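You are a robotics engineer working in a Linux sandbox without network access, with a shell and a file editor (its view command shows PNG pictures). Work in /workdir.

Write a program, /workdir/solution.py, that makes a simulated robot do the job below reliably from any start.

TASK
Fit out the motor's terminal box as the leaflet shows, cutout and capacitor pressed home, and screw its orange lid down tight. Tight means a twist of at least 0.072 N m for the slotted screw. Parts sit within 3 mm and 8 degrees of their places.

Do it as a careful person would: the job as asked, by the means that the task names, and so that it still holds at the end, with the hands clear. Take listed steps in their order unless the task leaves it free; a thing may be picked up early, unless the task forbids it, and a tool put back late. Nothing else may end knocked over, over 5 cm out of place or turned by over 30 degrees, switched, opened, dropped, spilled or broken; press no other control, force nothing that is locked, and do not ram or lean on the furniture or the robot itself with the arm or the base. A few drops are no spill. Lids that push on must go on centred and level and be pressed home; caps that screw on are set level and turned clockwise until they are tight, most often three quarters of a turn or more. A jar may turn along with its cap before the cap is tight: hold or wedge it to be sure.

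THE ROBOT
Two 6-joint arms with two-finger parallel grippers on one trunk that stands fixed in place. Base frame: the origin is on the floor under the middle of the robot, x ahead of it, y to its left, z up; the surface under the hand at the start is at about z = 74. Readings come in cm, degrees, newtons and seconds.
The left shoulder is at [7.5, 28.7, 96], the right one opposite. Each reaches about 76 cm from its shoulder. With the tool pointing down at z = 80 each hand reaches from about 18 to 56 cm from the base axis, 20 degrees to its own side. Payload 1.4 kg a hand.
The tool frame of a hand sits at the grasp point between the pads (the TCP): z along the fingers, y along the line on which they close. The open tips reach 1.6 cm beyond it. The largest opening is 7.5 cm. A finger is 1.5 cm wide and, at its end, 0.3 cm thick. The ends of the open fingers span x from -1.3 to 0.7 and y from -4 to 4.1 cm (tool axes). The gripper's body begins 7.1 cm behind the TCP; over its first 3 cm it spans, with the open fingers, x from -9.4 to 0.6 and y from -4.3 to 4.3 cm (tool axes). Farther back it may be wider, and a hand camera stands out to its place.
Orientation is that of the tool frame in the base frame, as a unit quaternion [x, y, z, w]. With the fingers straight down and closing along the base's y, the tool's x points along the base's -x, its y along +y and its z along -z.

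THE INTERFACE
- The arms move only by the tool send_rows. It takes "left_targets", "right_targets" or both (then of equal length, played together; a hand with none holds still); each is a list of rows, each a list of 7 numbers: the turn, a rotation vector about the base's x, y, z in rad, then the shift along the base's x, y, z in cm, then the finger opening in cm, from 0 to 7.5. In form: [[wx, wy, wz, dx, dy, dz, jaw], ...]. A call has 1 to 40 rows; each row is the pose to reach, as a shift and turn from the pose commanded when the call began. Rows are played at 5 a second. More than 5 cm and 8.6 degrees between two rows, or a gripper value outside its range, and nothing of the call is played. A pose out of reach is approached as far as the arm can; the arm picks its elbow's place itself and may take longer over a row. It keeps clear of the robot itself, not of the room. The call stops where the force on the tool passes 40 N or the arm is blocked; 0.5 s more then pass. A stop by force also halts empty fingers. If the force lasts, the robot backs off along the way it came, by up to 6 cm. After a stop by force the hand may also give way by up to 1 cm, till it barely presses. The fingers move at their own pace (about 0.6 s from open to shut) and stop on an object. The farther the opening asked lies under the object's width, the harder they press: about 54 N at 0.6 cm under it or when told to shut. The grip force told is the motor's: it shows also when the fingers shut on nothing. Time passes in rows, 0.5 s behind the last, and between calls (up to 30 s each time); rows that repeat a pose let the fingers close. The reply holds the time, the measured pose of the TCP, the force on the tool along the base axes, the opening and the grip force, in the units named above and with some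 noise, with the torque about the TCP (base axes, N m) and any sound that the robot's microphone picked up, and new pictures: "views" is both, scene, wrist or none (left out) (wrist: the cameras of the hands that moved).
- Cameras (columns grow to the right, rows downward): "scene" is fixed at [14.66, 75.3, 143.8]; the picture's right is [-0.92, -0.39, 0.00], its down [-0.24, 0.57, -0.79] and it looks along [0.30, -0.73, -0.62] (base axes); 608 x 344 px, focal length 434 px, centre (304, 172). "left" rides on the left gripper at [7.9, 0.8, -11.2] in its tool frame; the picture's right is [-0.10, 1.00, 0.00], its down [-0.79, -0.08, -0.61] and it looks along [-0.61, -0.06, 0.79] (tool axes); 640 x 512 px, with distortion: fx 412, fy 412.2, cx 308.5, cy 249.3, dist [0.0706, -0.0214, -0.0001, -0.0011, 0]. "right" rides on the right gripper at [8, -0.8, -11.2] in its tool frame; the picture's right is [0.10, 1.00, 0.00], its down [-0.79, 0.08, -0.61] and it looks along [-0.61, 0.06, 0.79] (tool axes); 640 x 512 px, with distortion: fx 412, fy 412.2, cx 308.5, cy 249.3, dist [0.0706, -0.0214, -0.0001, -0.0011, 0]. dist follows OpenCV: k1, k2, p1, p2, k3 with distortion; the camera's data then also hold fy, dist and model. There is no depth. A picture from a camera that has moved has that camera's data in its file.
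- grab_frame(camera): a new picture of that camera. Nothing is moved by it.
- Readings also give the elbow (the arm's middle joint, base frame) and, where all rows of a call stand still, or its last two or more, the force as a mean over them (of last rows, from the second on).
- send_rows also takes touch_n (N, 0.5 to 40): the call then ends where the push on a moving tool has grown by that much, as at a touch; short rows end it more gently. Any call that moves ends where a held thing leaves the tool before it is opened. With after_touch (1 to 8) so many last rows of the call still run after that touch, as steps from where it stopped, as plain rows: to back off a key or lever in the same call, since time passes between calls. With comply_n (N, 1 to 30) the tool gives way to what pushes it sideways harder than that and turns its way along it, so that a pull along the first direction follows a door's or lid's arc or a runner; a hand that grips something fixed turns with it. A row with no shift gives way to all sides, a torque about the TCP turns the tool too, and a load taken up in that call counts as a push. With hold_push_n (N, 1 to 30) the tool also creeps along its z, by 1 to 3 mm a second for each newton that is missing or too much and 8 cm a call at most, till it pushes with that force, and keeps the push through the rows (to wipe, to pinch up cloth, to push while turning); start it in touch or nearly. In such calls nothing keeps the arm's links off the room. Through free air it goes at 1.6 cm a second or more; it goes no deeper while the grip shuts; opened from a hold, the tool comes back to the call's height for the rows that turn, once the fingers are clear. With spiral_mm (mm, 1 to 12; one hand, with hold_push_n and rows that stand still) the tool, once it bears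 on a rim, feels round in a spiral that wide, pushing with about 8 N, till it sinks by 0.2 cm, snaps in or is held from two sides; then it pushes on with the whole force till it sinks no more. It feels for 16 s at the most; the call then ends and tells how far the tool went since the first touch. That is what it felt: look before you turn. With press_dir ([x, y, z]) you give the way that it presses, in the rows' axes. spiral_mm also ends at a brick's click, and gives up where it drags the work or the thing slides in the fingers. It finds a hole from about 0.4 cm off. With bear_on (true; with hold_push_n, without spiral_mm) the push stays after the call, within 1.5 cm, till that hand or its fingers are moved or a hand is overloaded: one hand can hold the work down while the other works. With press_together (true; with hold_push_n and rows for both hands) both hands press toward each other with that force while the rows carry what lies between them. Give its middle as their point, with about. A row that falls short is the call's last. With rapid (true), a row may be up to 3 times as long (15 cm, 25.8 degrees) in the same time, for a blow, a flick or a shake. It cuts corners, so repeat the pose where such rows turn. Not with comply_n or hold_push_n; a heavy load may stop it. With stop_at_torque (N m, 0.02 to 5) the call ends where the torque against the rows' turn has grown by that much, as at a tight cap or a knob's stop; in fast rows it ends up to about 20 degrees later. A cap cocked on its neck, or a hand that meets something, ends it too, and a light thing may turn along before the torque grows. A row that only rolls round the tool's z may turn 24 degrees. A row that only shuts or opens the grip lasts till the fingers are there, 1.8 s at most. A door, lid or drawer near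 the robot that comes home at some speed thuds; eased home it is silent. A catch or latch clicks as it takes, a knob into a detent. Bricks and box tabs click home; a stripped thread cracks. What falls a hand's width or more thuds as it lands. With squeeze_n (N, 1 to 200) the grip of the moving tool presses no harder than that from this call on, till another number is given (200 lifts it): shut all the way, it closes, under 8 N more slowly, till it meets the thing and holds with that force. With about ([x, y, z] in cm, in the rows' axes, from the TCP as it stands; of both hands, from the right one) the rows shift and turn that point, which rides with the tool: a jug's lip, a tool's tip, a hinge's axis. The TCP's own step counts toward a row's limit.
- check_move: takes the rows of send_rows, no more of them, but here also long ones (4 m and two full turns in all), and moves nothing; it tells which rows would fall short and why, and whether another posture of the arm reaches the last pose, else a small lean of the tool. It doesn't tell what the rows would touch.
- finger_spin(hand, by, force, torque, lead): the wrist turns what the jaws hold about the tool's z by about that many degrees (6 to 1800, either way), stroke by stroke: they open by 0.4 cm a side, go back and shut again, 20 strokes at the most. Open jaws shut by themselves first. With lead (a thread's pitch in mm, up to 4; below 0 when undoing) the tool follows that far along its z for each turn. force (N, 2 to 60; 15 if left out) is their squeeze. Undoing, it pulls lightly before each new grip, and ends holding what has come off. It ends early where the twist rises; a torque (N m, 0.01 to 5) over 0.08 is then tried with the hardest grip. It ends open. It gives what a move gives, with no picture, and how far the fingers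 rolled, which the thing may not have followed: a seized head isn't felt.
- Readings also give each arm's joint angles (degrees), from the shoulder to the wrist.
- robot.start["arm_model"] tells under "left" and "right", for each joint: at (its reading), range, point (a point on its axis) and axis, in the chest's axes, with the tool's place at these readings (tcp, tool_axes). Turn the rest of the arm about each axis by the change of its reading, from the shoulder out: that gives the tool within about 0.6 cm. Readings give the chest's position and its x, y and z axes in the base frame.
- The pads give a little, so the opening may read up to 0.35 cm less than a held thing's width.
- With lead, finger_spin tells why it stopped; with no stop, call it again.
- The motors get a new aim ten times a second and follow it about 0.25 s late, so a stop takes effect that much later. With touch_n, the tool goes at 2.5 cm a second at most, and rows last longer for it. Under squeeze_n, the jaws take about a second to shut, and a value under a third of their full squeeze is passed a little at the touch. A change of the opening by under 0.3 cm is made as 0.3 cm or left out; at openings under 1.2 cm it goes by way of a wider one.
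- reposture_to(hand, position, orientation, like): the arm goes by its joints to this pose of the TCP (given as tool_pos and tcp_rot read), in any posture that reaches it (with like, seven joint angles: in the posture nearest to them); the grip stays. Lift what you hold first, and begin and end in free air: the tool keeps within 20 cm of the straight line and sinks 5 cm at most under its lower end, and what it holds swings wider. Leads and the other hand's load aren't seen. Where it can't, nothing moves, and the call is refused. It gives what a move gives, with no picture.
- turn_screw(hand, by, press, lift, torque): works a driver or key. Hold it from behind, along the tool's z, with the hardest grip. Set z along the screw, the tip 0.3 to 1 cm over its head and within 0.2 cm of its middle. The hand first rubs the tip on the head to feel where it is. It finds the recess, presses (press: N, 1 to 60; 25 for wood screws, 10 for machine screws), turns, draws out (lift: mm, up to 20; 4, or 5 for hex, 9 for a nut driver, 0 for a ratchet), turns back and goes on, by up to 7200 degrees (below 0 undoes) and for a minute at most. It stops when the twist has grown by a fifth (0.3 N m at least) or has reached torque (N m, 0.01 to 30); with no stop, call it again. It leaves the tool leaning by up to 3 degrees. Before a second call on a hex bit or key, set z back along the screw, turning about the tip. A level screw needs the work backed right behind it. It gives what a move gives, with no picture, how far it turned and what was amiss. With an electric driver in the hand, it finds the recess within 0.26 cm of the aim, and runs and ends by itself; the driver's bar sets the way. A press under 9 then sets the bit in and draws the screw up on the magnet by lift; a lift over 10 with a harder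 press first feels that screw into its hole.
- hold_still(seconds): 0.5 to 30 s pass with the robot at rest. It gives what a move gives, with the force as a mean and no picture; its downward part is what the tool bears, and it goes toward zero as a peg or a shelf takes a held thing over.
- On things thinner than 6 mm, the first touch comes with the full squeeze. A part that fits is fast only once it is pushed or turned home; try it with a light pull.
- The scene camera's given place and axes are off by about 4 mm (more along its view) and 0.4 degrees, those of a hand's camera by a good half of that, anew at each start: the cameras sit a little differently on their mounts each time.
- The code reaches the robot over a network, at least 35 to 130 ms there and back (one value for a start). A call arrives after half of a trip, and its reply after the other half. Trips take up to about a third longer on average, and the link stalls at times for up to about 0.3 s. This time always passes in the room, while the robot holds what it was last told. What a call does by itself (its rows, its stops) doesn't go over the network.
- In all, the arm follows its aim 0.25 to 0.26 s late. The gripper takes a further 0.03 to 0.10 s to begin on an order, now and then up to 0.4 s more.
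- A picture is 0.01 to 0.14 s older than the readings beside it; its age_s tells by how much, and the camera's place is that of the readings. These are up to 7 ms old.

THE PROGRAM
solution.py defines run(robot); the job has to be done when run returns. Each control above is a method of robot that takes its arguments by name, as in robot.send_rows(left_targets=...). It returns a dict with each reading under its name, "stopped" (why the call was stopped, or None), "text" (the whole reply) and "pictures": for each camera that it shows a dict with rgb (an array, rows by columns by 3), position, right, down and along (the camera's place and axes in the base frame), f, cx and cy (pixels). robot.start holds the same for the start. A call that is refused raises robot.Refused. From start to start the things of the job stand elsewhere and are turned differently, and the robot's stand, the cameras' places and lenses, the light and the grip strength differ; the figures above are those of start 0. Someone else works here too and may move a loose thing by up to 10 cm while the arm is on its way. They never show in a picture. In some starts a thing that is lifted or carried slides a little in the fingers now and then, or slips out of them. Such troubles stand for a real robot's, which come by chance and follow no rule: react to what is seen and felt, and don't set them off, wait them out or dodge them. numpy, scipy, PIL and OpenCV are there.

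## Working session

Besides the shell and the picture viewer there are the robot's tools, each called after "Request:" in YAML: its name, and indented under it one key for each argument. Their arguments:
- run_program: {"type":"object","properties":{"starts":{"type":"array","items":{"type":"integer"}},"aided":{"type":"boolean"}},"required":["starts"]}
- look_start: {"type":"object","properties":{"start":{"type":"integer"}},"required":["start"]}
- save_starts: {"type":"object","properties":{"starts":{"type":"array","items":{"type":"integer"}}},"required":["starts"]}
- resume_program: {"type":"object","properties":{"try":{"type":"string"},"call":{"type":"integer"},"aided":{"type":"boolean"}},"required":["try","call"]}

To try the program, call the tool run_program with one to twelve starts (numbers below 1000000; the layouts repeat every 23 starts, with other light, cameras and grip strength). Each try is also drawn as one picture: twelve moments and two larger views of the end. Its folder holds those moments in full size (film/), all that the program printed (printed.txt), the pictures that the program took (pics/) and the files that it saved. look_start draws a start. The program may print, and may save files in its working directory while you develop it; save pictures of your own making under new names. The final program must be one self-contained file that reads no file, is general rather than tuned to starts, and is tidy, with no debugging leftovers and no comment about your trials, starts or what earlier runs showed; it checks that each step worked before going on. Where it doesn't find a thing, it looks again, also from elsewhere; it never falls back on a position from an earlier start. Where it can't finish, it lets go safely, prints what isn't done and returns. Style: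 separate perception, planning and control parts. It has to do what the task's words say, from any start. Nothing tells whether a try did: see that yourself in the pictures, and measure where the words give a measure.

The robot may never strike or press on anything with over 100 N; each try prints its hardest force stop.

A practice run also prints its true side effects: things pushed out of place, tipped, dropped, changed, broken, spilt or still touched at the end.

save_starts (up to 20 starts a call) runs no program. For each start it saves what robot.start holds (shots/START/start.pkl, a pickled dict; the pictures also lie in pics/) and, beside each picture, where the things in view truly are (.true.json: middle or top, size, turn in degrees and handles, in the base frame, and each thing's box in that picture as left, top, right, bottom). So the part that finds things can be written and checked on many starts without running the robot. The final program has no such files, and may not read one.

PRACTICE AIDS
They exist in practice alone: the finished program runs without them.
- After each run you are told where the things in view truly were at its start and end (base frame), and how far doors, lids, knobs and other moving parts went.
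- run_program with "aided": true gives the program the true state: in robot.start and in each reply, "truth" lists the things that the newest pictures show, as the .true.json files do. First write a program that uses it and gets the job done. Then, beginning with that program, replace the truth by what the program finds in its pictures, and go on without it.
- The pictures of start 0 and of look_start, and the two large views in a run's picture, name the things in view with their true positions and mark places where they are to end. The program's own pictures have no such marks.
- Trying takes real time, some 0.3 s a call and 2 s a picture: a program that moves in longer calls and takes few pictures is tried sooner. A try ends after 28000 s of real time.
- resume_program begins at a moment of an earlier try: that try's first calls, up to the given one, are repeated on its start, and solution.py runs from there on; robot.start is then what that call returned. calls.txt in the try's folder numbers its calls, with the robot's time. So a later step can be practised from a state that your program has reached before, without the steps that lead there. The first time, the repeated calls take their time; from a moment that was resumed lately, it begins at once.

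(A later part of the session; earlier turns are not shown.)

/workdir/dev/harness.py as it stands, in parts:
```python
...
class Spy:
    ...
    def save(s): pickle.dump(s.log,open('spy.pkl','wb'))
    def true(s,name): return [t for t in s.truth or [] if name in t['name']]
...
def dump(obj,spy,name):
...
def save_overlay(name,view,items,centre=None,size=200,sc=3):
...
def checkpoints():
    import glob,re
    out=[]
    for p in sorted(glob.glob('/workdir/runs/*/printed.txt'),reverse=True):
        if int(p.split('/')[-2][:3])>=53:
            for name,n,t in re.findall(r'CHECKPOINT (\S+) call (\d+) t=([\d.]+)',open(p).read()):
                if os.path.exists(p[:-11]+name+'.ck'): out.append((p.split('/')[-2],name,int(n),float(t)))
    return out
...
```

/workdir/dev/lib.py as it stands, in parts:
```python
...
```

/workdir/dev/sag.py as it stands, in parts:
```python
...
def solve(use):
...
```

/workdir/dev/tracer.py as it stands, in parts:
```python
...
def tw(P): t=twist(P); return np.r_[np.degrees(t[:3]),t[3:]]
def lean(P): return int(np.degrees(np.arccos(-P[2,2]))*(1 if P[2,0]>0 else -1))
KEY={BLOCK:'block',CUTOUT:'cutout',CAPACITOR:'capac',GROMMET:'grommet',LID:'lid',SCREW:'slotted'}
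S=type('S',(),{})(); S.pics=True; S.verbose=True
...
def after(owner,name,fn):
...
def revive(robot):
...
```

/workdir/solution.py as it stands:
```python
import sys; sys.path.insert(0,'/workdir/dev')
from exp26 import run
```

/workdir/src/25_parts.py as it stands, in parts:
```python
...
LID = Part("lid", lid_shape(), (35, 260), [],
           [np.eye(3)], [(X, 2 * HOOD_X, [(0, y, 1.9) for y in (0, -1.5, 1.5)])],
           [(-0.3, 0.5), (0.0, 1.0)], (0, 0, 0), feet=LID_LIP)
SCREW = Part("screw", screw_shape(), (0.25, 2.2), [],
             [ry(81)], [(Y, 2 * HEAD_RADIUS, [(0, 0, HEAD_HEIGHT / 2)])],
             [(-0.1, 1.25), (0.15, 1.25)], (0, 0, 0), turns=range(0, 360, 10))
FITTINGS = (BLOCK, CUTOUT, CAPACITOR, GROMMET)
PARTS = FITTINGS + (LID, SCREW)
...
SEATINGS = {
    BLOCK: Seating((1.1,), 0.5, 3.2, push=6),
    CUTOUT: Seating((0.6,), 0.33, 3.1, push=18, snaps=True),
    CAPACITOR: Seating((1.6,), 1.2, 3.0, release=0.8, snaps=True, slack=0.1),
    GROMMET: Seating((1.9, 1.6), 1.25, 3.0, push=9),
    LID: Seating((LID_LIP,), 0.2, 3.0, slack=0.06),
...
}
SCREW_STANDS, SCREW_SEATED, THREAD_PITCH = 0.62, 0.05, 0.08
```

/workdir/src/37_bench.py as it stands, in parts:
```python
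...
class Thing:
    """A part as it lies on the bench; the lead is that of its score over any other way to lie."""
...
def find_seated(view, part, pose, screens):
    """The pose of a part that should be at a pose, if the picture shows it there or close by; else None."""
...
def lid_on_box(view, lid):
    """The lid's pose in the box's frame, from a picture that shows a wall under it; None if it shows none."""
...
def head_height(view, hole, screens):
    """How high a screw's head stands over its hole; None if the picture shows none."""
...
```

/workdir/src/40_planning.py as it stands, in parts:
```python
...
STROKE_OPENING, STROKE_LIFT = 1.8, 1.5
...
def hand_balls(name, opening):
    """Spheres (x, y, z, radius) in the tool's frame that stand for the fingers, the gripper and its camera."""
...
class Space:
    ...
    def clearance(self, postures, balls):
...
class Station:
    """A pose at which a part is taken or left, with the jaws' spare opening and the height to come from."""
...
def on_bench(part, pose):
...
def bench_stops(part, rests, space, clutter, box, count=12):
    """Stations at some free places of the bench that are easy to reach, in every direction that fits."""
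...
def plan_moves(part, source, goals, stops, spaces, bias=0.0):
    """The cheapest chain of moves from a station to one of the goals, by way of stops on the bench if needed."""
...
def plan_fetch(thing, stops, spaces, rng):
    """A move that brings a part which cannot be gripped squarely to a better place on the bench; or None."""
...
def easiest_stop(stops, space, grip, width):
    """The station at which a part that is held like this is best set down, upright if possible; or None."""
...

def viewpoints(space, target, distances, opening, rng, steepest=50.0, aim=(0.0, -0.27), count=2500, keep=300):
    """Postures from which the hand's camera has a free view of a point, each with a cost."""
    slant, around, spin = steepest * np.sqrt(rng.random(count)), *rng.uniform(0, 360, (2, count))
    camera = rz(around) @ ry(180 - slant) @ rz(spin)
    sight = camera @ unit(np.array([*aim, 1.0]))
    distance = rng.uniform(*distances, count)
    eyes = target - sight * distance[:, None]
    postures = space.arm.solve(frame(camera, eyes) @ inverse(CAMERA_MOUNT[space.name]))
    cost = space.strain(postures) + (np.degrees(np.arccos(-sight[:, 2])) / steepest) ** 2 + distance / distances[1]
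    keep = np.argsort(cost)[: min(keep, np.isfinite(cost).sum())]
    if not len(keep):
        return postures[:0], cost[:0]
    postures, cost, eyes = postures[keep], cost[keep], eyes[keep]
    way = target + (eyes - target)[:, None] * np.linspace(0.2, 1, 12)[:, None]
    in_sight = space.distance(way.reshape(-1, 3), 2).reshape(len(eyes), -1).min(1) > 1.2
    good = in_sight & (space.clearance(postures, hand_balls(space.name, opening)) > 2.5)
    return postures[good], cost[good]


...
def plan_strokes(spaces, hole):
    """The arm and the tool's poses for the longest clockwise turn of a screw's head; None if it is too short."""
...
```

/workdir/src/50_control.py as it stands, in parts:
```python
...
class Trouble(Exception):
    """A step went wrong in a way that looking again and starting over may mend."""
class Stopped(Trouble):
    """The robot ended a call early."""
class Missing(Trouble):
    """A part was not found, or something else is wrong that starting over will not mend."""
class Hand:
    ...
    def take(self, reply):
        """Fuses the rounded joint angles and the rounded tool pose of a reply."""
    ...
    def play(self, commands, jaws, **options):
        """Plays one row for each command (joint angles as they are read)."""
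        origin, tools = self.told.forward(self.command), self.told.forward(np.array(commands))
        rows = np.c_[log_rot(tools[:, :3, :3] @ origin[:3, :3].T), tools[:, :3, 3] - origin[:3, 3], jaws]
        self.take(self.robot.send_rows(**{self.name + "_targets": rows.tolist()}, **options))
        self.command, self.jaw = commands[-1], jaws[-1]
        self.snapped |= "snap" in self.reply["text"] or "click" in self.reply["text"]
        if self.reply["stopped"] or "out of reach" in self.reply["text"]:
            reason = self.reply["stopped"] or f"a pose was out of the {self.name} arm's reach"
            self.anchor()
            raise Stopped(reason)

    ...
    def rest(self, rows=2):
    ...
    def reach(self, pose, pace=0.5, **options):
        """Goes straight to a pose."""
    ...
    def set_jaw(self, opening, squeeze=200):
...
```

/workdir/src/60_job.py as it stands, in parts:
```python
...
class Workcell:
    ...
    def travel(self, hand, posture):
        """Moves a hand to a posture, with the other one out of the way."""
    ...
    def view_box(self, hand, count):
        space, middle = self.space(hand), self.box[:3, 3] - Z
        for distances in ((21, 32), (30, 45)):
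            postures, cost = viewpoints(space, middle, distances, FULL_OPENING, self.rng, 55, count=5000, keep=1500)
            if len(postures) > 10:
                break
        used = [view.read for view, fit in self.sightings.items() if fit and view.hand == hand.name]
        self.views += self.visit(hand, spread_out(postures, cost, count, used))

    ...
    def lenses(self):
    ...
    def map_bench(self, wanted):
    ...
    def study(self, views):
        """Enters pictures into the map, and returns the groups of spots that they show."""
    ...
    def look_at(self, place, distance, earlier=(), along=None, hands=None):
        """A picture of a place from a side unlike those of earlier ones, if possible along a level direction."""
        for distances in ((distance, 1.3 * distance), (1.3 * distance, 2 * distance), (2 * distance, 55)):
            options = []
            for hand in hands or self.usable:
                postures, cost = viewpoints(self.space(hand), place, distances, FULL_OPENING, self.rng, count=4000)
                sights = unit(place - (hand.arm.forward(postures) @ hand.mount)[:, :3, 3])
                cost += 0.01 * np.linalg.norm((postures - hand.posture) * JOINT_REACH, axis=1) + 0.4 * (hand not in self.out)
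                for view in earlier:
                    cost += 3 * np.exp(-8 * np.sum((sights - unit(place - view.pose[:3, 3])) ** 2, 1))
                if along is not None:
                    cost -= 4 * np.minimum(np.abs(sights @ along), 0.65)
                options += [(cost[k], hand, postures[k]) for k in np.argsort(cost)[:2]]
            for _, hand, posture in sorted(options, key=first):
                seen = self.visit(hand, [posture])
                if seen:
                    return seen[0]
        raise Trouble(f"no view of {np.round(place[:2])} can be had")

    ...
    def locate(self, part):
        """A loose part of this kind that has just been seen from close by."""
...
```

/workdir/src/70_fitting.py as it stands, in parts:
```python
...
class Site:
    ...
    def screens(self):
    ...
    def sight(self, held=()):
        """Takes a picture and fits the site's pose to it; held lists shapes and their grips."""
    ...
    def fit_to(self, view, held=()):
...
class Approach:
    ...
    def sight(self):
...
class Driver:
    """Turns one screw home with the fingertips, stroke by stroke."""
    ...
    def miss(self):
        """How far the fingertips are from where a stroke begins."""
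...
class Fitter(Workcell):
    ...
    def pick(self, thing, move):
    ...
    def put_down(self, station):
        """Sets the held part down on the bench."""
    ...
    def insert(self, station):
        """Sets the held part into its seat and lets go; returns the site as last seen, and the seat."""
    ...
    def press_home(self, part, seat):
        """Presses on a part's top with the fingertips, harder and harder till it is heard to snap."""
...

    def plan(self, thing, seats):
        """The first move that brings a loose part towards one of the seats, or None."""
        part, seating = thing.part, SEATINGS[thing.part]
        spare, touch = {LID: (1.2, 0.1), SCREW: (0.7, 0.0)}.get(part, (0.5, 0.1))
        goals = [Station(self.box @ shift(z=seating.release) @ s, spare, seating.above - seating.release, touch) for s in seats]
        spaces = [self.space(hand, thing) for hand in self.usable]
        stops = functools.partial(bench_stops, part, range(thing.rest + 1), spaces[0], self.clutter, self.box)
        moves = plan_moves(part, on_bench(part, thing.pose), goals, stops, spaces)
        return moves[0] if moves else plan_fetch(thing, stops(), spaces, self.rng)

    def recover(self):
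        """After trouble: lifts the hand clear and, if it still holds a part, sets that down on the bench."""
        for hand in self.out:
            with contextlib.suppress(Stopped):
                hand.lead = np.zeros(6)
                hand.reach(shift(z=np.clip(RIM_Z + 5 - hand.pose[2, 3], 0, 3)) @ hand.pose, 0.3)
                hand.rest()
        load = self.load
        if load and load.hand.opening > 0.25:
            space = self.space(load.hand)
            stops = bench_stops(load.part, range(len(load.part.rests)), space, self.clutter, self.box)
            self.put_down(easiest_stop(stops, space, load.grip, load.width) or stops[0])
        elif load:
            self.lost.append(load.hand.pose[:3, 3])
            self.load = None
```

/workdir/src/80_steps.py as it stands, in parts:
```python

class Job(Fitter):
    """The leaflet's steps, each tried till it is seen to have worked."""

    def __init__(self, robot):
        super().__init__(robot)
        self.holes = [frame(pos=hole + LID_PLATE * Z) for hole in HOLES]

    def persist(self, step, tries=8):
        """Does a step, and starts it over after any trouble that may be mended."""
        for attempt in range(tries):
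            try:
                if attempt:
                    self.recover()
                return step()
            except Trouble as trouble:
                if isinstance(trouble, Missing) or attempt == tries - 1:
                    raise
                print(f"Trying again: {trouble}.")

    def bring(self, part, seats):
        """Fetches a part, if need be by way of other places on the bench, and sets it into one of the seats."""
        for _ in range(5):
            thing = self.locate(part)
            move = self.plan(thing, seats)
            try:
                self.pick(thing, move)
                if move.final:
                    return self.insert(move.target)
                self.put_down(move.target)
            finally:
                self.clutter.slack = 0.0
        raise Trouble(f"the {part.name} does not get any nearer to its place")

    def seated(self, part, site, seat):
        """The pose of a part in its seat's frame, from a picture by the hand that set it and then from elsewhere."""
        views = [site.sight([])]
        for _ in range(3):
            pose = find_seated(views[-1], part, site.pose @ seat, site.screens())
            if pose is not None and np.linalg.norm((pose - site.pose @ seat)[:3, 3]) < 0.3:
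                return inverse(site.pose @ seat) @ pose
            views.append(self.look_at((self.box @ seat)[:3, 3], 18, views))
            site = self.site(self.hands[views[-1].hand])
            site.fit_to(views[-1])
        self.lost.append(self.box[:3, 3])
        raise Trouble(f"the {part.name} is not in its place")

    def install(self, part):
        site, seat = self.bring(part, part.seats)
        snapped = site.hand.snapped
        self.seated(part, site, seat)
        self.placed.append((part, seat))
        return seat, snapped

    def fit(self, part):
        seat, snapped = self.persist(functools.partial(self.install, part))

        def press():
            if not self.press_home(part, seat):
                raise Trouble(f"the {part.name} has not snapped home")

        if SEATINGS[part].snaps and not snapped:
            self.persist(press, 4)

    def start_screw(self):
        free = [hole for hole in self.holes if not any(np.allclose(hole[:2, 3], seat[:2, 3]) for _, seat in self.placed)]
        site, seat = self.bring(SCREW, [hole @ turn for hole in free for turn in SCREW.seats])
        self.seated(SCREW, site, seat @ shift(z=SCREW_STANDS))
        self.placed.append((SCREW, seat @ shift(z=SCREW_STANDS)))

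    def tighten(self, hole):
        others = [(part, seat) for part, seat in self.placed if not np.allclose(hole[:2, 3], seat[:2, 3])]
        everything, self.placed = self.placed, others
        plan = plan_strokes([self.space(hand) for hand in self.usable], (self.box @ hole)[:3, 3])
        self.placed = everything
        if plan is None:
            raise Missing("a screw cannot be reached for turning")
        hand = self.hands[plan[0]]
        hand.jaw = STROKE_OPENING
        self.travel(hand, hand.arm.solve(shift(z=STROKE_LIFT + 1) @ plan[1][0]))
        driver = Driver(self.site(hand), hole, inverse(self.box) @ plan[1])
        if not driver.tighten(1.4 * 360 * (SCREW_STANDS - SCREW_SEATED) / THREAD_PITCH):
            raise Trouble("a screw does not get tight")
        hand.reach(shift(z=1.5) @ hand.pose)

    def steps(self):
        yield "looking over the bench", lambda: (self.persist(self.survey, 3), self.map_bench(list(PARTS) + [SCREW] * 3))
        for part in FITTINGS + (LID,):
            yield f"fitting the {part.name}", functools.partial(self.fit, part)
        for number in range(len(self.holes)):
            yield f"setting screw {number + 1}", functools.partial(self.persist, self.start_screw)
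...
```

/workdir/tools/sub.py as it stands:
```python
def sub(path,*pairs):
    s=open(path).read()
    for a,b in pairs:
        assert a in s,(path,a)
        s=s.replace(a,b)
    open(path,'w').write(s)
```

View /workdir/tmp/a.png

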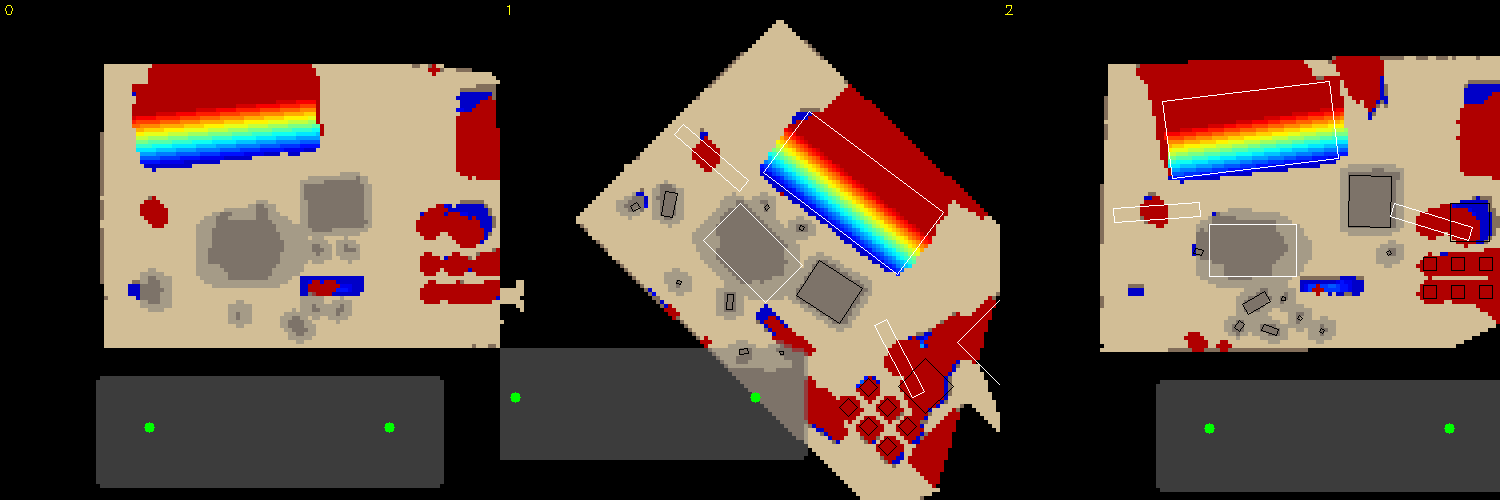

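```bash
cd /workdir; python - <<'E'
import sys; sys.path.insert(0,'tools')
from sub import sub
sub('src/40_planning.py',
('def viewpoints(space, target, distances, opening, rng, steepest=50.0, aim=(0.0, -0.27), count=2500, keep=300):\n    """Postures from which the hand\'s camera has a free view of a point, each with a cost."""',
 'def viewpoints(space, target, distances, rng, steepest=50.0, along=None, count=4000, keep=300):\n    """Postures from which the hand\'s camera has a free view of a point, each with a cost. With a level\n    direction, slanting views along it, either way, are preferred."""'),
("unit(np.array([*aim, 1.0]))","unit(Z - 0.27 * Y)"),
("    keep = np.argsort(cost)[: min(keep, np.isfinite(cost).sum())]\n","    if along is not None:\n        cost -= 6 * np.minimum(np.abs(sight @ along), 0.68)\n    keep = np.argsort(cost)[: min(keep, np.isfinite(cost).sum())]\n"),
("space.clearance(postures, hand_balls(space.name, opening)) > 2.5)\n    return postures[good]","space.clearance(postures, hand_balls(space.name, FULL_OPENING)) > 2.5)\n    return postures[good]"))
sub('src/60_job.py',
("viewpoints(space, middle, distances, FULL_OPENING, self.rng, 55, count=5000, keep=1500)","viewpoints(space, middle, distances, self.rng, 55, count=5000, keep=1500)"),
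("viewpoints(self.space(hand), place, distances, FULL_OPENING, self.rng, count=4000)","viewpoints(self.space(hand), place, distances, self.rng, along=along)"),
("                if along is not None:\n                    cost -= 4 * np.minimum(np.abs(sights @ along), 0.65)\n",""))
sub('src/50_control.py',
("        self.take(self.robot.send_rows(**{self.name + \"_targets\": rows.tolist()}, **options))\n",
"        try:\n            self.take(self.robot.send_rows(**{self.name + \"_targets\": rows.tolist()}, **options))\n        except self.robot.Refused as refusal:\n            raise Stopped(f\"a move was refused ({refusal})\") from refusal\n"))
s=open('src/70_fitting.py').read()
i=s.index("    def plan(self, thing, seats):"); j=s.index("    def recover(self):")
s=s[:i]+'''    def goals(self, part, seats):
        """The stations at which a part is let go over these seats."""
        seating, (spare, touch) = SEATINGS[part], {LID: (1.2, 0.1), SCREW: (0.7, 0.0)}.get(part, (0.5, 0.1))
        return [Station(self.box @ shift(z=seating.release) @ s, spare, seating.above - seating.release, touch) for s in seats]

    def plan(self, thing, goals):
        """The first move that brings a loose part towards one of the goals, or None."""
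        part, spaces = thing.part, [self.space(hand, thing) for hand in self.usable]
        stops = functools.partial(bench_stops, part, range(thing.rest + 1), spaces[0], self.clutter, self.box)
        moves = plan_moves(part, on_bench(part, thing.pose), goals, stops, spaces)
        return moves[0] if moves else plan_fetch(thing, stops(), spaces, self.rng)

    def next_move(self, thing, goals):
        """Plans a move. Where there is none, more looks clear the map, and then its margins are cut."""
        views = []
        for self.clutter.slack in (0.0, 0.0, 0.7, 1.5):
            move = self.plan(thing, goals)
            if move:
                return move
            views.append(self.look_at(thing.pose[:3, 3], 25, views))
            self.study(views[-1:])
        raise Missing(f"the {thing.part.name} lies where it cannot be gripped")

    def target(self, move, goals):
        """The goal that the held part can be brought to as it truly lies in the fingers, or None."""
        load = self.load
        if not move.final:
            return None
        if angle_between(load.grip, move.grip) < 5 and np.linalg.norm((load.grip - move.grip)[:3, 3]) < 0.3:
            return move.target
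        eased = [Station(goal.pose, goal.spare, goal.rise, goal.touch - 0.12) for goal in goals]
        return easiest_stop(eased, self.space(load.hand), load.grip, load.width)

    def set_aside(self):
        """Sets the held part down wherever that is easiest."""
        load, space = self.load, self.space(self.load.hand)
        stops = bench_stops(load.part, range(len(load.part.rests)), space, self.clutter, self.box)
        stop = easiest_stop(stops, space, load.grip, load.width)
        if stop is None:
            stop = easiest_stop([Station(s.pose, 0.5, s.rise, -0.6) for s in stops], space, load.grip, load.width)
        if stop is None:
            raise Missing(f"there is no room to set the {load.part.name} down")
        self.put_down(stop)

    def recover(self):
        """After trouble: lifts the hand clear and, if it still holds a part, sets that down on the bench."""
        for hand in self.out:
            if not self.load:
                with contextlib.suppress(Stopped):
                    hand.set_jaw(max(hand.jaw, hand.opening + 0.6 * (hand.jaw < hand.opening - 0.3)))
            with contextlib.suppress(Stopped):
                hand.lead = np.zeros(6)
                hand.reach(shift(z=np.clip(RIM_Z + 5 - hand.pose[2, 3], 0, 3)) @ hand.pose, 0.3)
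                hand.rest()
        if self.load and self.load.hand.opening > 0.25:
            self.set_aside()
        elif self.load:
            self.lost.append(self.load.hand.pose[:3, 3])
            self.load = None
'''
open('src/70_fitting.py','w').write(s)
open('src/80_steps.py','w').write('''

class Job(Fitter):
    """The leaflet's steps, each tried till it is seen to have worked."""

    def __init__(self, robot):
        super().__init__(robot)
        self.holes = [frame(pos=hole + LID_PLATE * Z) for hole in HOLES]

    def persist(self, step, tries=8):
        """Does a step, and starts it over after any trouble that may be mended."""
        for attempt in range(tries):
            try:
                if attempt:
                    self.recover()
                return step()
            except Trouble as trouble:
                if isinstance(trouble, Missing) or attempt == tries - 1:
                    raise
                print(f"Trying again: {trouble}.")
            finally:
                if self.clutter:
                    self.clutter.slack = 0.0

    def look_over(self):
        self.persist(self.survey, 3)
        self.map_bench(list(PARTS) + [SCREW] * (len(self.holes) - 1))

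    def bring(self, part, seats):
        """Fetches a part, if need be by way of other places on the bench, and sets it into one of the seats."""
        goals = self.goals(part, seats)
        for _ in range(5):
            thing = self.locate(part)
            move = self.next_move(thing, goals)
            self.pick(thing, move)
            goal = self.target(move, goals)
            if goal:
                return self.insert(goal)
            if move.final:
                self.set_aside()
            else:
                self.put_down(move.target)
        raise Trouble(f"the {part.name} does not get any nearer to its place")

    def sightings_of(self, place, distance, along=None, count=3):
        """Pictures of a place in the box's frame from several sides, each with the site fitted to it."""
        views = []
        for _ in range(count):
            views.append(self.look_at(apply(self.box, [place])[0], distance, views, along))
            site = self.site(self.hands[views[-1].hand])
            with contextlib.suppress(Trouble):
                yield site.fit_to(views[-1]), site

    def seated(self, part, site, seat):
        """The pose of a part in its seat's frame, from a picture by the hand that set it and then from elsewhere."""
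        for view, site in itertools.chain([(site.sight(), site)], self.sightings_of(seat[:3, 3], 18)):
            pose = find_seated(view, part, site.pose @ seat, site.screens())
            if pose is not None and np.linalg.norm((pose - site.pose @ seat)[:3, 3]) < 0.3:
                return inverse(site.pose @ seat) @ pose
        self.lost.append(self.box[:3, 3])
        raise Trouble(f"the {part.name} is not in its place")

    def install(self, part):
        site, seat = self.bring(part, part.seats)
        snapped = site.hand.snapped
        self.seated(part, site, seat)
        self.placed.append((part, seat))
        return seat, snapped

    def fit(self, part):
        seat, snapped = self.persist(functools.partial(self.install, part))

        def press():
            if not self.press_home(part, seat):
                raise Trouble(f"the {part.name} has not snapped home")

        if SEATINGS[part].snaps and not snapped:
            self.persist(press, 4)

    def lid_offset(self):
        """The lid's pose in the box's frame, seen from the side; None if no picture shows it on the box."""
        for view, site in self.sightings_of(0 * Z, 20, self.box[:3, 0], 4):
            offset = lid_on_box(view, site.pose)
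            if offset is not None:
                return offset
        return None

    def cover(self):
        """Puts the lid on, and lifts and sets it again till its holes are over the box's."""
        aim = np.eye(4)
        for count in range(6):
            _, seat = self.bring(LID, [aim @ seat for seat in LID.seats])
            self.placed.append((LID, np.eye(4)))
            offset = self.lid_offset()
            if offset is not None and abs(offset[1, 3]) < LID_PLAY + 0.02 * count and offset[2, 3] < LID_LIP / 4:
                return
            self.placed.pop()
            self.loose.append(Thing(LID, 0, self.box))
            self.loose[-1].pose = self.box @ (np.eye(4) if offset is None else offset)
            aim = aim if offset is None else shift(y=-0.7 * offset[1, 3]) @ aim
        raise Trouble("the lid does not sit squarely on the box")

    def screw_in(self, hole):
        """The entry of the screw that stands in a hole, among the placed parts; or None."""
        return next((p for p in self.placed if p[0] is SCREW and np.allclose(hole[:2, 3], p[1][:2, 3])), None)

    def start_screw(self):
        free = [hole for hole in self.holes if not self.screw_in(hole)]
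        site, seat = self.bring(SCREW, [hole @ turn for hole in free for turn in SCREW.seats])
        self.seated(SCREW, site, seat @ shift(z=SCREW_STANDS))
        self.placed.append((SCREW, seat @ shift(z=SCREW_STANDS)))

    def screw_height(self, hole):
        """How high a screw's head stands over the lid, seen from the side; None if no picture shows it."""
        for view, site in self.sightings_of(hole[:3, 3], 15, self.box[:3, 0]):
            height = head_height(view, site.pose @ hole, site.screens())
            if height is not None:
                return height
        return None

    def tighten(self, hole):
        screw = self.screw_in(hole)
        if screw is None:
            raise Missing("there is no screw in this hole")
        others = [entry for entry in self.placed if entry is not screw]
        self.placed = others
        try:
            plan = plan_strokes([self.space(hand) for hand in self.usable], (self.box @ hole)[:3, 3])
            if plan is None:
                raise Missing("the screw cannot be reached for turning")
            hand = self.hands[plan[0]]
            hand.jaw = STROKE_OPENING
            self.travel(hand, hand.arm.solve(shift(z=STROKE_LIFT + 1) @ plan[1][0]))
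            tight = Driver(self.site(hand), hole, inverse(self.box) @ plan[1]).tighten(1.4 * SCREW_TURN)
            hand.reach(shift(z=1.5) @ hand.pose)
            height = self.screw_height(hole)
        finally:
            self.placed = others + [screw]
        if not tight or height is None or height > SCREW_SEATED + 0.15:
            raise Trouble("a screw is not yet tight on the lid")
        self.placed = others + [(SCREW, hole @ shift(z=SCREW_SEATED))]

    def steps(self):
        """Each step's name, the step, and whether the later ones depend on it."""
        yield "look over the bench", self.look_over, True
        for part in FITTINGS:
            yield f"fit the {part.name}", functools.partial(self.fit, part), True
        yield "put the lid on", functools.partial(self.persist, self.cover), True
        for number in range(len(self.holes)):
            yield f"set screw {number + 1}", functools.partial(self.persist, self.start_screw), False
        for number in (0, 3, 1, 2):
            turn = functools.partial(self.tighten, self.holes[number])
            yield f"tighten the screw in hole {number + 1}", functools.partial(self.persist, turn, 4), False

    def withdraw(self):
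        """Sets down what a hand still holds and takes both arms away from the work."""
        for step in (self.recover, *(functools.partial(self.park, hand) for hand in self.hands.values())):
            try:
                self.persist(step, 3)
            except Trouble as trouble:
                print(f"While withdrawing: {trouble}.")


def run(robot):
    job, undone, blocked = Job(robot), [], False
    for name, step, needed in job.steps():
        try:
            if not blocked:
                step()
                continue
        except Trouble as trouble:
            print(f"Could not {name}: {trouble}.")
            job.withdraw()
            blocked = needed
        undone.append(name)
    job.withdraw()
    print("Not done: " + "; ".join(undone) + "." if undone else "The box is fitted out and its lid is screwed down.")
''')
sub('src/25_parts.py',("SCREW_STANDS, SCREW_SEATED, THREAD_PITCH = 0.62, 0.05, 0.08","LID_PLAY, SCREW_STANDS, SCREW_SEATED, THREAD_PITCH = 0.12, 0.62, 0.05, 0.08\nSCREW_TURN = 360 * (SCREW_STANDS - SCREW_SEATED) / THREAD_PITCH"))
E
cat dev/exp24.py dev/exp26.py
```

```text
from tracer import *
after(Hand,'dip',lambda r,h,p,hi,lo:print('  dip',lo,tw(inverse(shift(z=lo)@p)@h.pose),h.force))
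after(Covering,'sight',lambda r,A:print('  site',tw(inverse(S.c.box)@A.site.pose),A.site.fit.count))
after(Covering,'set_on',lambda r,A,t:print('  on',tw(inverse(A.site.pose@A.seat)@A.hand.pose@A.load.grip)))
def run(robot):
    try:
        spy,c=revive(robot)
        site,seat=c.persist(lambda:c.bring(LID,LID.seats),3)
        c.placed.append((LID,seat)); dump(c,spy,'lid')
        views=[]
        for k in range(3):
            views.append(c.look_at(c.box[:3,3],20,views,c.box[:3,0])); v=views[-1]
            s=c.site(c.hands[v.hand]); s.fit_to(v); e=lid_on_box(v,s.pose)
            print('lid',tw(inverse(c.box)@s.pose),None if e is None else tw(e),truth(LID))
            save_overlay(f'side{k}',v,[(LID.shape,s.pose)]+([(WALLS,s.pose@inverse(e))] if e is not None else []))
        c.side=views; dump(c,spy,'side')
    except Exception: traceback.print_exc(limit=-3)
from tracer import *
after(Site,'sight',lambda r,s,*a:S.pics and save_overlay(f'{S.spy.n}_site',r,s.screens()))
after(Driver,'take_hold',lambda r,d:print(f' {S.spy.n} hold',d.miss(),d.hand.opening,f'{d.site.fit.share:.2f}',truth(SCREW),end=''))
after(Driver,'stroke',lambda r,d:print(' ->',r))
after(lib,'plan_strokes',lambda r,*a:print(r and (r[0],len(r[1]),lean(r[1][0]))))
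def run(robot):
    try:
        spy,c=revive(robot)
        for k in (2,):
            c.tighten(c.holes[k]); dump(c,spy,f'tight{k}')
    except Exception: traceback.print_exc(limit=-3)
```

```bash
cd /workdir; python - <<'E'
import sys; sys.path.insert(0,'tools')
from sub import sub
sub('src/70_fitting.py',("""            if not self.load:
                with contextlib.suppress(Stopped):
                    hand.set_jaw(max(hand.jaw, hand.opening + 0.6 * (hand.jaw < hand.opening - 0.3)))
            with contextlib.suppress(Stopped):
""","""            with contextlib.suppress(Stopped):
                if not self.load and hand.jaw < hand.opening - 0.3:
                    hand.set_jaw(hand.opening + 0.8)
"""))
E
cat > dev/full.py <<'E'
import builtins, io
LOG=open('log.txt','w',buffering=1); say=builtins.print
def logprint(*a,**k):
    k.pop('file',None); k.pop('flush',None); say(*a,file=LOG,**k)
from tracer import *
import tracer, harness
for m in (lib,tracer,harness): m.print=logprint
print=logprint
def stamp(): return f'[{S.spy.n} t={S.spy.t:.0f}]'
def near(part,p):
    t=sorted(S.spy.true(KEY[part]),key=lambda t:np.linalg.norm(np.array(t['centre'][:2])-p[:2]))
    return t and (np.round(t[0]['centre'],1).tolist(),t[0]['tilt'],t[0]['yaw'])
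after(Hand,'dip',lambda r,h,p,hi,lo:None)
def on_plan(mv,c,th,goals):
    if mv is None: return print(stamp(),'PLAN none',th.part.name,th.pose[:2,3])
    T=th.pose@mv.tool
    print(stamp(),'PLAN',th.part.name,th.pose[:2,3],'rest',th.rest,f'score {th.score:.2f}',mv.hand,'final' if mv.final else f'stop {mv.target.pose[:2,3]}',f'lean {lean(T)} cost {mv.cost:.1f}',f'ASKEW tilt {np.degrees(np.arcsin(T[2,1])):.0f} yaw {wrap(heading(T[:3,1])-heading((th.pose@inverse(mv.grip))[:3,1])):.0f} o {mv.opening:.1f}' if mv.askew else '','true',near(th.part,th.pose[:3,3]))
after(Fitter,'plan',on_plan)
def on_tips(r,v,t):
    print('  tips',None if r is None else apply(inverse(v.tool),[r[:3,3]])[0])
    save_overlay(f'{S.spy.n}_tips',v,[(t.part.shape,t.pose if r is None else r)],t.pose[:3,3],160,3)
after(lib,'find_at_fingertips',on_tips)
after(Fitter,'target',lambda r,c,mv,g:mv.final and print('  grip change',tw(c.load.grip@inverse(mv.grip))[:3].round(),(c.load.grip-mv.grip)[:3,3],'goal' if r else 'NO GOAL'))
after(Fitter,'put_down',lambda r,c,s:print(stamp(),'put down',c.loose[-1].pose[:2,3]))
after(Fitter,'press_home',lambda r,c,p,s:print(stamp(),'pressed',r))
after(Workcell,'inspect',lambda r,c,t:r or print(stamp(),'LOST',t.part.name,t.pose[:2,3],near(t.part,t.pose[:3,3])))
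after(Workcell,'take_stock',lambda r,c,g,w:print(stamp(),'stock',[(t.part.name[-5:],t.pose[:2,3].round().tolist()) for t in r]))
after(Covering,'set_on',lambda r,A,t:print('  on',tw(inverse(A.site.pose@A.seat)@A.hand.pose@A.load.grip)))
def on_seated(r,v,part,pose,screens):
    print(stamp(),'seated',None if r is None else tw(inverse(pose)@r),truth(part))
    save_overlay(f'{S.spy.n}_seated',v,[(part.shape,pose if r is None else r)],pose[:3,3],200,2)
after(lib,'find_seated',on_seated)
def on_side(r,v,lid):
    print(stamp(),'lid_on_box',None if r is None else tw(r),truth(LID)); save_overlay(f'{S.spy.n}_side',v,[(LID.shape,lid)]+([(WALLS,lid@inverse(r))] if r is not None else []))
after(lib,'lid_on_box',on_side)
def on_head(r,v,hole,scr):
    print(stamp(),'head',r,truth(SCREW)); save_overlay(f'{S.spy.n}_head',v,[(HEAD,hole@shift(z=r or 0))],hole[:3,3],120,3)
after(lib,'head_height',on_head)
after(Driver,'take_hold',lambda r,d:print(f' {S.spy.n} hold',d.miss(),d.hand.opening,f'{d.site.fit.share:.2f}',end=''))
after(Driver,'stroke',lambda r,d:print(' ->',r,[t[2] for t in truth(SCREW)]))
after(lib,'plan_strokes',lambda r,*a:print(stamp(),'STROKES',r and (r[0],5*len(r[1]),lean(r[1][0]))))
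TROUBLES=[]
_init=Trouble.__init__
def tinit(s,*a):
    _init(s,*a); print(stamp(),'TROUBLE',*a); TROUBLES.append(f'{S.spy.n}:{str(a[0])[:44]}')
    if hasattr(S,'view'): cv2.imwrite(f'{S.spy.n}_trouble.jpg',S.view.rgb[...,::-1])
Trouble.__init__=tinit
def checkpoint(c,spy,name):
    c.truth=[t for t in [*getattr(c,'truth',[]),*spy.all.values()] if name=='survey' or 'motor' in t['name']]
    if name!='survey': c.views=list(c.lenses().values()); c.sightings={}
    dump(c,spy,name)
def run(robot,stop=99):
    try:
        spy,c=revive(robot); out=[]; t0=time.process_time()
        for k,(name,step,needed) in enumerate(c.steps()):
            if k<c.done or k>=stop: continue
            print(stamp(),'=====',name)
            try: step(); out.append(f'{k}:{spy.t:.0f}')
            except Trouble as e:
                out.append(f'FAIL {name}: {e}'); c.withdraw()
                if needed: break
            c.done=k+1; checkpoint(c,spy,'survey' if k==0 else f's{k}')
        c.withdraw()
    except Exception: say(traceback.format_exc(limit=-3))
    say(' '.join(out),f'cpu {time.process_time()-t0:.0f}'); say(len(TROUBLES),TROUBLES[:8]); spy.save()
E
sed -i 's/from exp26 import run/from full import run/' solution.py; cat solution.py
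python - <<'E'
import sys; sys.path.insert(0,'tools')
from sub import sub
sub('dev/harness.py',("""    for p in sorted(glob.glob('/workdir/runs/*/printed.txt'),reverse=True):""","""    for p in sorted(glob.glob('/workdir/runs/*/printed.txt')+glob.glob('/workdir/runs/*/log.txt'),reverse=True):"""),
("os.path.exists(p[:-11]+name+'.ck')","os.path.exists(os.path.dirname(p)+'/'+name+'.ck')"))
E
cat >> dev/tracer.py <<'E'
_truth=truth
def truth(part):
    try: return _truth(part)
    except IndexError: return []
E
cd dev && python -c "
import full"; rm -f log.txt
```

```text
import sys; sys.path.insert(0,'/workdir/dev')
from full import run
```

Request:
run_program:
  starts: [1,10,13,16]
  aided: true

```text
start 1: the program ran to its end; ended at 767 s after 438 calls; force stops 0; side effects: none; picture: runs/060_start1/film.png
truly, at the start (base frame, cm): terminal block middle [44.2, 11.0, 74.7], turned 164.0 degrees; cable grommet middle [33.9, 17.0, 74.9], turned -128.0 degrees; hooded box lid middle [55.5, -29.0, 75.7], turned -15.0 degrees; thermal cutout middle [41.8, 15.8, 74.9], turned 120.0 degrees; run capacitor middle [54.6, 12.2, 75.5], turned 17.0 degrees; slotted screw middle [40.0, -4.2, 74.3], turned 103.0 degrees; slotted screw middle [34.6, 3.1, 74.3], turned 158.0 degrees; slotted screw middle [30.1, -29.0, 74.4], turned 37.0 degrees; slotted screw middle [30.6, -12.5, 74.3], turned -106.0 degrees; open pump motor middle [50.5, -5.9, 81.3], turned -90.0 degrees; flat screwdriver middle [60.0, 18.2, 85.3], turned -86.0 degrees
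truly, at the end (base frame, cm): hooded box lid middle [50.5, -5.0, 89.9], turned 90.0 degrees; slotted screw middle [34.6, 3.1, 74.3], turned 158.0 degrees; slotted screw middle [30.1, -29.0, 74.4], turned 37.0 degrees; slotted screw middle [30.6, -12.5, 74.3], turned -106.0 degrees; blue wound pole middle [40.1, -50.0, 76.8], turned 0.0 degrees; yellow wound pole middle [40.1, -57.0, 76.8], turned 0.0 degrees; red wound pole middle [40.1, -64.0, 76.8], turned 0.0 degrees; blue wound pole middle [47.1, -50.0, 76.8], turned 0.0 degrees; yellow wound pole middle [47.1, -57.0, 76.8], turned 0.0 degrees; cross screwdriver middle [57.7, -50.5, 84.8], turned -107.0 degrees; red wound pole middle [47.1, -64.0, 76.8], turned 0.0 degrees
0:139 1:189 2:299 3:411 4:508 FAIL put the lid on: no lid was found cpu 61
2 ['307:the lid is no longer where it was', '435:no lid was found']

start 10: the program ran to its end; ended at 1281 s after 594 calls; force stops 0; side effects: none; picture: runs/060_start10/film.png
truly, at the start (base frame, cm): terminal block middle [34.1, -2.1, 74.7], turned -159.0 degrees; cable grommet middle [40.0, 9.3, 74.9], turned 54.0 degrees; hooded box lid middle [58.9, -30.8, 75.7], turned 9.0 degrees; run capacitor middle [34.6, 5.8, 75.5], turned -91.0 degrees; slotted screw middle [45.9, -37.1, 74.3], turned -163.0 degrees; slotted screw middle [39.6, -9.6, 74.3], turned -177.0 degrees; slotted screw middle [49.5, -36.3, 74.3], turned 143.0 degrees; slotted screw middle [33.8, -11.7, 74.3], turned -97.0 degrees; yellow wound pole middle [40.1, -52.0, 76.8], turned 0.0 degrees; blue wound pole middle [40.1, -45.0, 76.8], turned 0.0 degrees; red wound pole middle [40.1, -59.0, 76.8], turned 0.0 degrees; open pump motor middle [50.5, -0.9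, 81.3], turned -90.0 degrees; yellow wound pole middle [47.1, -52.0, 76.8], turned 0.0 degrees; blue wound pole middle [47.1, -45.0, 76.8], turned 0.0 degrees; red wound pole middle [47.1, -59.0, 76.8], turned 0.0 degrees; cross screwdriver middle [57.7, -45.5, 84.8], turned -107.0 degrees
truly, at the end (base frame, cm): cable grommet middle [50.5, -6.2, 87.6], turned 90.0 degrees; hooded box lid middle [50.5, 0.3, 90.1], turned 90.0 degrees; slotted screw middle [32.4, 8.0, 74.3], turned 155.0 degrees; slotted screw middle [49.5, -36.3, 74.3], turned 143.0 degrees; blue wound pole middle [40.1, -45.0, 76.8], turned 0.0 degrees; yellow wound pole middle [40.1, -52.0, 76.8], turned 0.0 degrees; red wound pole middle [40.1, -59.0, 76.8], turned 0.0 degrees; blue wound pole middle [47.1, -45.0, 76.8], turned 0.0 degrees; yellow wound pole middle [47.1, -52.0, 76.8], turned 0.0 degrees; red wound pole middle [47.1, -59.0, 76.8], turned 0.0 degrees; cross screwdriver middle [57.7, -45.5, 84.8], turned -107.0 degrees
0:125 1:179 2:222 3:301 4:359 5:424 FAIL set screw 1: the fingers do not get around the screw FAIL set screw 2: the fingers do not get around the screw FAIL set screw 3: the fingers do not get around the screw FAIL set screw 4: the fingers do not get around the screw FAIL tighten the screw in hole 1: there is no screw in this hole FAIL tighten the screw in hole 4: there is no screw in this hole FAIL tighten the screw in hole 2: there is no screw in this hole FAIL tighten the screw in hole 3: there is no screw in this hole cpu 361
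38 ['138:stopped in row 4 (left hand): the held thing', '270:the fingers do not get around the screw', '280:the fingers do not get around the screw', '290:the fingers do not get around the screw', '299:the fingers do not get around the screw', '308:the fingers do not get around the screw', '318:the fingers do not get around the screw', "374:a pose was out of the left arm's reach"]

start 13: the program ran to its end; ended at 879 s after 393 calls; force stops 0; side effects: none; picture: runs/060_start13/film.png
truly, at the start (base frame, cm): terminal block middle [60.3, 14.1, 74.7], turned -160.0 degrees; cable grommet middle [30.5, 30.4, 74.9], turned 29.0 degrees; hooded box lid middle [54.1, -28.2, 75.7], turned 4.0 degrees; thermal cutout middle [40.6, 1.2, 74.9], turned -88.0 degrees; run capacitor middle [50.4, 22.9, 75.5], turned -164.0 degrees; slotted screw middle [61.9, -18.5, 74.4], turned -46.0 degrees; slotted screw middle [36.7, -17.9, 74.3], turned 152.0 degrees; slotted screw middle [35.7, 4.5, 74.4], turned -69.0 degrees; slotted screw middle [35.4, -2.0, 74.3], turned -178.0 degrees; open pump motor middle [50.5, -0.9, 81.3], turned -90.0 degrees; flat screwdriver middle [60.0, 23.2, 85.3], turned -86.0 degrees
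truly, at the end (base frame, cm): cable grommet middle [30.5, 30.4, 74.9], turned 29.0 degrees; hooded box lid middle [54.1, -28.2, 75.7], turned 4.0 degrees; thermal cutout middle [30.9, -10.9, 74.9], turned -61.0 degrees; run capacitor middle [50.4, 22.9, 75.5], turned -164.0 degrees; slotted screw middle [36.7, -17.9, 74.3], turned 152.0 degrees; slotted screw middle [35.4, -2.0, 74.3], turned -178.0 degrees; blue wound pole middle [40.1, -45.0, 76.8], turned 0.0 degrees; yellow wound pole middle [40.1, -52.0, 76.8], turned 0.0 degrees; red wound pole middle [40.1, -59.0, 76.8], turned 0.0 degrees; blue wound pole middle [47.1, -45.0, 76.8], turned 0.0 degrees; yellow wound pole middle [47.1, -52.0, 76.8], turned 0.0 degrees; red wound pole middle [47.1, -59.0, 76.8], turned 0.0 degrees; cross screwdriver middle [57.7, -45.5, 84.8], turned -107.0 degrees
0:140 1:232 FAIL fit the thermal cutout: the fingers did not close on the thermal cutout as they should cpu 195
8 ['266:the fingers did not close on the thermal cut', '292:the fingers did not close on the thermal cut', '313:the fingers did not close on the thermal cut', '329:the fingers did not close on the thermal cut', '344:the fingers did not close on the thermal cut', '351:the thermal cutout is no longer where it was', '371:the fingers did not close on the thermal cut', '390:the fingers did not close on the thermal cut']

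start 16: the program ran to its end; ended at 368 s after 244 calls; force stops 0; side effects: none; picture: runs/060_start16/film.png
truly, at the start (base frame, cm): terminal block middle [20.3, -25.3, 74.7], turned 113.0 degrees; cable grommet middle [39.2, -14.9, 74.9], turned 176.0 degrees; hooded box lid middle [32.2, -55.4, 75.7], turned 156.0 degrees; thermal cutout middle [45.6, 3.0, 74.9], turned -172.0 degrees; run capacitor middle [47.1, -8.2, 75.5], turned 140.0 degrees; slotted screw middle [48.3, -43.4, 74.4], turned 15.0 degrees; slotted screw middle [45.9, -40.5, 74.3], turned 84.0 degrees; slotted screw middle [26.9, -46.3, 74.3], turned 164.0 degrees; slotted screw middle [27.2, -18.2, 74.3], turned -10.0 degrees; open pump motor middle [42.1, -29.3, 81.3], turned -135.0 degrees; cross screwdriver middle [15.7, -65.9, 84.8], turned -152.0 degrees; blue wound pole middle [8.6, -58.1, 76.8], turned -45.0 degrees; blue wound pole middle [3.6, -53.1, 76.8], turned -45.0 degrees; yellow wound pole middle [3.6, -63.0, 76.8], turned -45.0 degrees; yellow wound pole middle [-1.3, -58.1, 76.8], turned -45.0 degrees; leaflet middle [68.1, -48.3, 87.3], turned -134.0 degrees
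truly, at the end (base frame, cm): terminal block middle [42.1, -25.0, 87.1], turned 45.0 degrees; cable grommet middle [39.2, -14.9, 74.9], turned 176.0 degrees; hooded box lid middle [32.2, -55.4, 75.7], turned 156.0 degrees; thermal cutout middle [38.7, -28.4, 87.5], turned 45.0 degrees; run capacitor middle [43.1, -29.4, 88.2], turned -135.0 degrees; slotted screw middle [48.3, -43.4, 74.4], turned 15.0 degrees; slotted screw middle [27.2, -18.2, 74.3], turned -10.0 degrees; cross screwdriver middle [15.7, -65.9, 84.8], turned -152.0 degrees; blue wound pole middle [8.6, -58.1, 76.8], turned -45.0 degrees; blue wound pole middle [3.6, -53.1, 76.8], turned -45.0 degrees; yellow wound pole middle [3.6, -63.0, 76.8], turned -45.0 degrees; open pump motor middle [42.1, -29.3, 81.3], turned -135.0 degrees; yellow wound pole middle [-1.3, -58.1, 76.8], turned -45.0 degrees; insulating disc middle [8.8, -72.5, 74.9], turned -135.0 degrees; red wound pole middle [-1.3, -68.0, 76.8], turned -45.0 degrees; red wound pole middle [-6.3, -63.0, 76.8], turned -45.0 degrees
0:129 1:199 2:243 FAIL fit the capacitor: the capacitor has not snapped home cpu 33
4 ['177:the capacitor has not snapped home', '198:the capacitor has not snapped home', '219:the capacitor has not snapped home', '241:the capacitor has not snapped home']
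```

```bash
cd /workdir/runs; sed -n '/fit the capacitor/,$p' 060_start16/log.txt | cut -c1-200 | head -60
```

```text
[132 t=243] ===== fit the capacitor
[134 t=247] PLAN capacitor [47.14 -8.43] rest 0 score 1.11 right final lean -10 cost 6.3  true ([47.1, -8.2, 75.5], 0, 140.0)
 again [-0.31  0.03  0.18 -0.  ]
picked capacitor right w2.9 lean -10/-10 cost 6.3 [-0.2  -0.    1.05] [-0.27  0.01  1.04] 2.85
  grip change [0. 0. 0.] [-0.07  0.01 -0.01] goal
  146 aim 0 off [-0.01  0.16  2.94] site 0.91 part 0.94 [-0.26  1.03] (0.8, 0.0, 2.6, 0, 0.0)
  148 aim 0 off [-0.03 -0.01  2.38] site 0.96 part 0.92 [-0.26  1.03] (0.7, -0.1, 2.0, 0, 0.0)
  150 aim 0 off [ 0.07 -0.09  2.21] site 0.92 part 0.94 [-0.27  1.03] (0.8, -0.2, 1.8, 1, 0.0)
  152 aim 0 off [ 0.04 -0.03  1.02] site 0.93 part 0.92 [-0.26  1.02] (0.8, -0.1, 0.6, 1, 0.0)
  bear 3.0 [-0.11 -0.19  0.05] [-3.7 -1.   2.3]
[159 t=279] seated [ 0.11  1.54  0.03 -0.07 -0.28 -0.03] [(0.8, -0.3, -0.4, 0, 0.0)]
  bear 4 [0.02 0.03 0.28] [0.4 0.  4.3]
  bear 7 [0.03 0.02 0.2 ] [-0.7 -0.6  6.5]
  bear 10 [0.02 0.09 0.15] [-3.8  0.   9.2]
  bear 13 [0.04 0.05 0.11] [ 0.  -0.3 14.4]
  bear 16 [0.03 0.01 0.06] [-0.7 -0.1 15.7]
  bear 19 [ 0.03  0.05 -0.  ] [-0.1 -0.2 18.5]
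  bear 22 [ 0.02  0.05 -0.06] [ 0.   0.5 22.2]
  bear 25 [ 0.01  0.08 -0.12] [ 0.4  1.1 23.1]
  bear 28 [-0.13  0.01 -0.28] [ 0.  -0.2 25.6]
  bear 31 [-0.19  0.09 -0.47] [ 0.1  0.2 28.2]
  bear 34 [-0.21  0.04 -0.72] [ 0.4 -0.3 30.6]
  bear 37 [-0.22  0.05 -0.77] [ 0.  -0.3 33.2]
[177 t=298] pressed False
[177 t=298] TROUBLE the capacitor has not snapped home
Trying again: the capacitor has not snapped home.
  bear 4 [0.01 0.03 0.21] [-3.4  0.1  4.8]
  bear 7 [-0.    0.04  0.16] [-2.4  0.1  7.6]
  bear 10 [-0.01  0.03  0.1 ] [-2.1 -0.1 10.2]
  bear 13 [-0.02  0.1   0.06] [ 0.4 -0.8 13.2]
  bear 16 [-0.03  0.06  0.02] [-0.6  0.3 17.3]
  bear 19 [ 0.    0.08 -0.05] [-1.4 -0.2 18.6]
  bear 22 [-0.01  0.08 -0.1 ] [-0.4  0.4 21.2]
  bear 25 [-0.02  0.09 -0.15] [-0.9  0.  25.1]
  bear 28 [-0.18  0.09 -0.33] [ 0.3  0.3 26.1]
  bear 31 [-0.22  0.12 -0.55] [ 0.9 -0.6 29. ]
  bear 34 [-0.24  0.12 -0.76] [ 0.1 -0.4 30.3]
  bear 37 [-0.24  0.08 -0.81] [ 0.6 -1.  32.3]
[198 t=319] pressed False
[198 t=319] TROUBLE the capacitor has not snapped home
Trying again: the capacitor has not snapped home.
  bear 4 [ 0.06 -0.01  0.24] [ 1.5 -0.1  6. ]
  bear 7 [0.03 0.02 0.18] [-0.9 -0.2  7.6]
  bear 10 [0.02 0.06 0.12] [-0.5 -1.1  9.4]
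  bear 13 [0.01 0.05 0.08] [ 1.2  0.1 14.1]
  bear 16 [0.04 0.04 0.03] [ 0.5  0.1 16.7]
  bear 19 [ 0.04  0.09 -0.02] [ 1.7 -0.1 18.5]
  bear 22 [ 0.04  0.1  -0.05] [ 2.1 -0.1 21.8]
  bear 25 [-0.09  0.01 -0.19] [ 0.4  0.9 24. ]
  bear 28 [-0.13  0.03 -0.31] [-0.5 -0.2 26.8]
  bear 31 [-0.19  0.06 -0.62] [-0.2 -0.4 27. ]
  bear 34 [-0.21  0.04 -0.73] [ 0.9 -0.7 30.7]
  bear 37 [-0.22  0.07 -0.77] [ 0.7 -0.1 34.1]
[219 t=340] pressed False
[219 t=340] TROUBLE the capacitor has not snapped home
Trying again: the capacitor has not snapped home.
  bear 4 [0.05 0.02 0.24] [-0.3 -0.4  6.3]
  bear 7 [0.06 0.06 0.19] [-0.5 -0.3  8.5]
  bear 10 [0.02 0.06 0.12] [ 0.  -0.9 10.1]
  bear 13 [0.04 0.06 0.06] [-1.5 -0.1 13.4]
```

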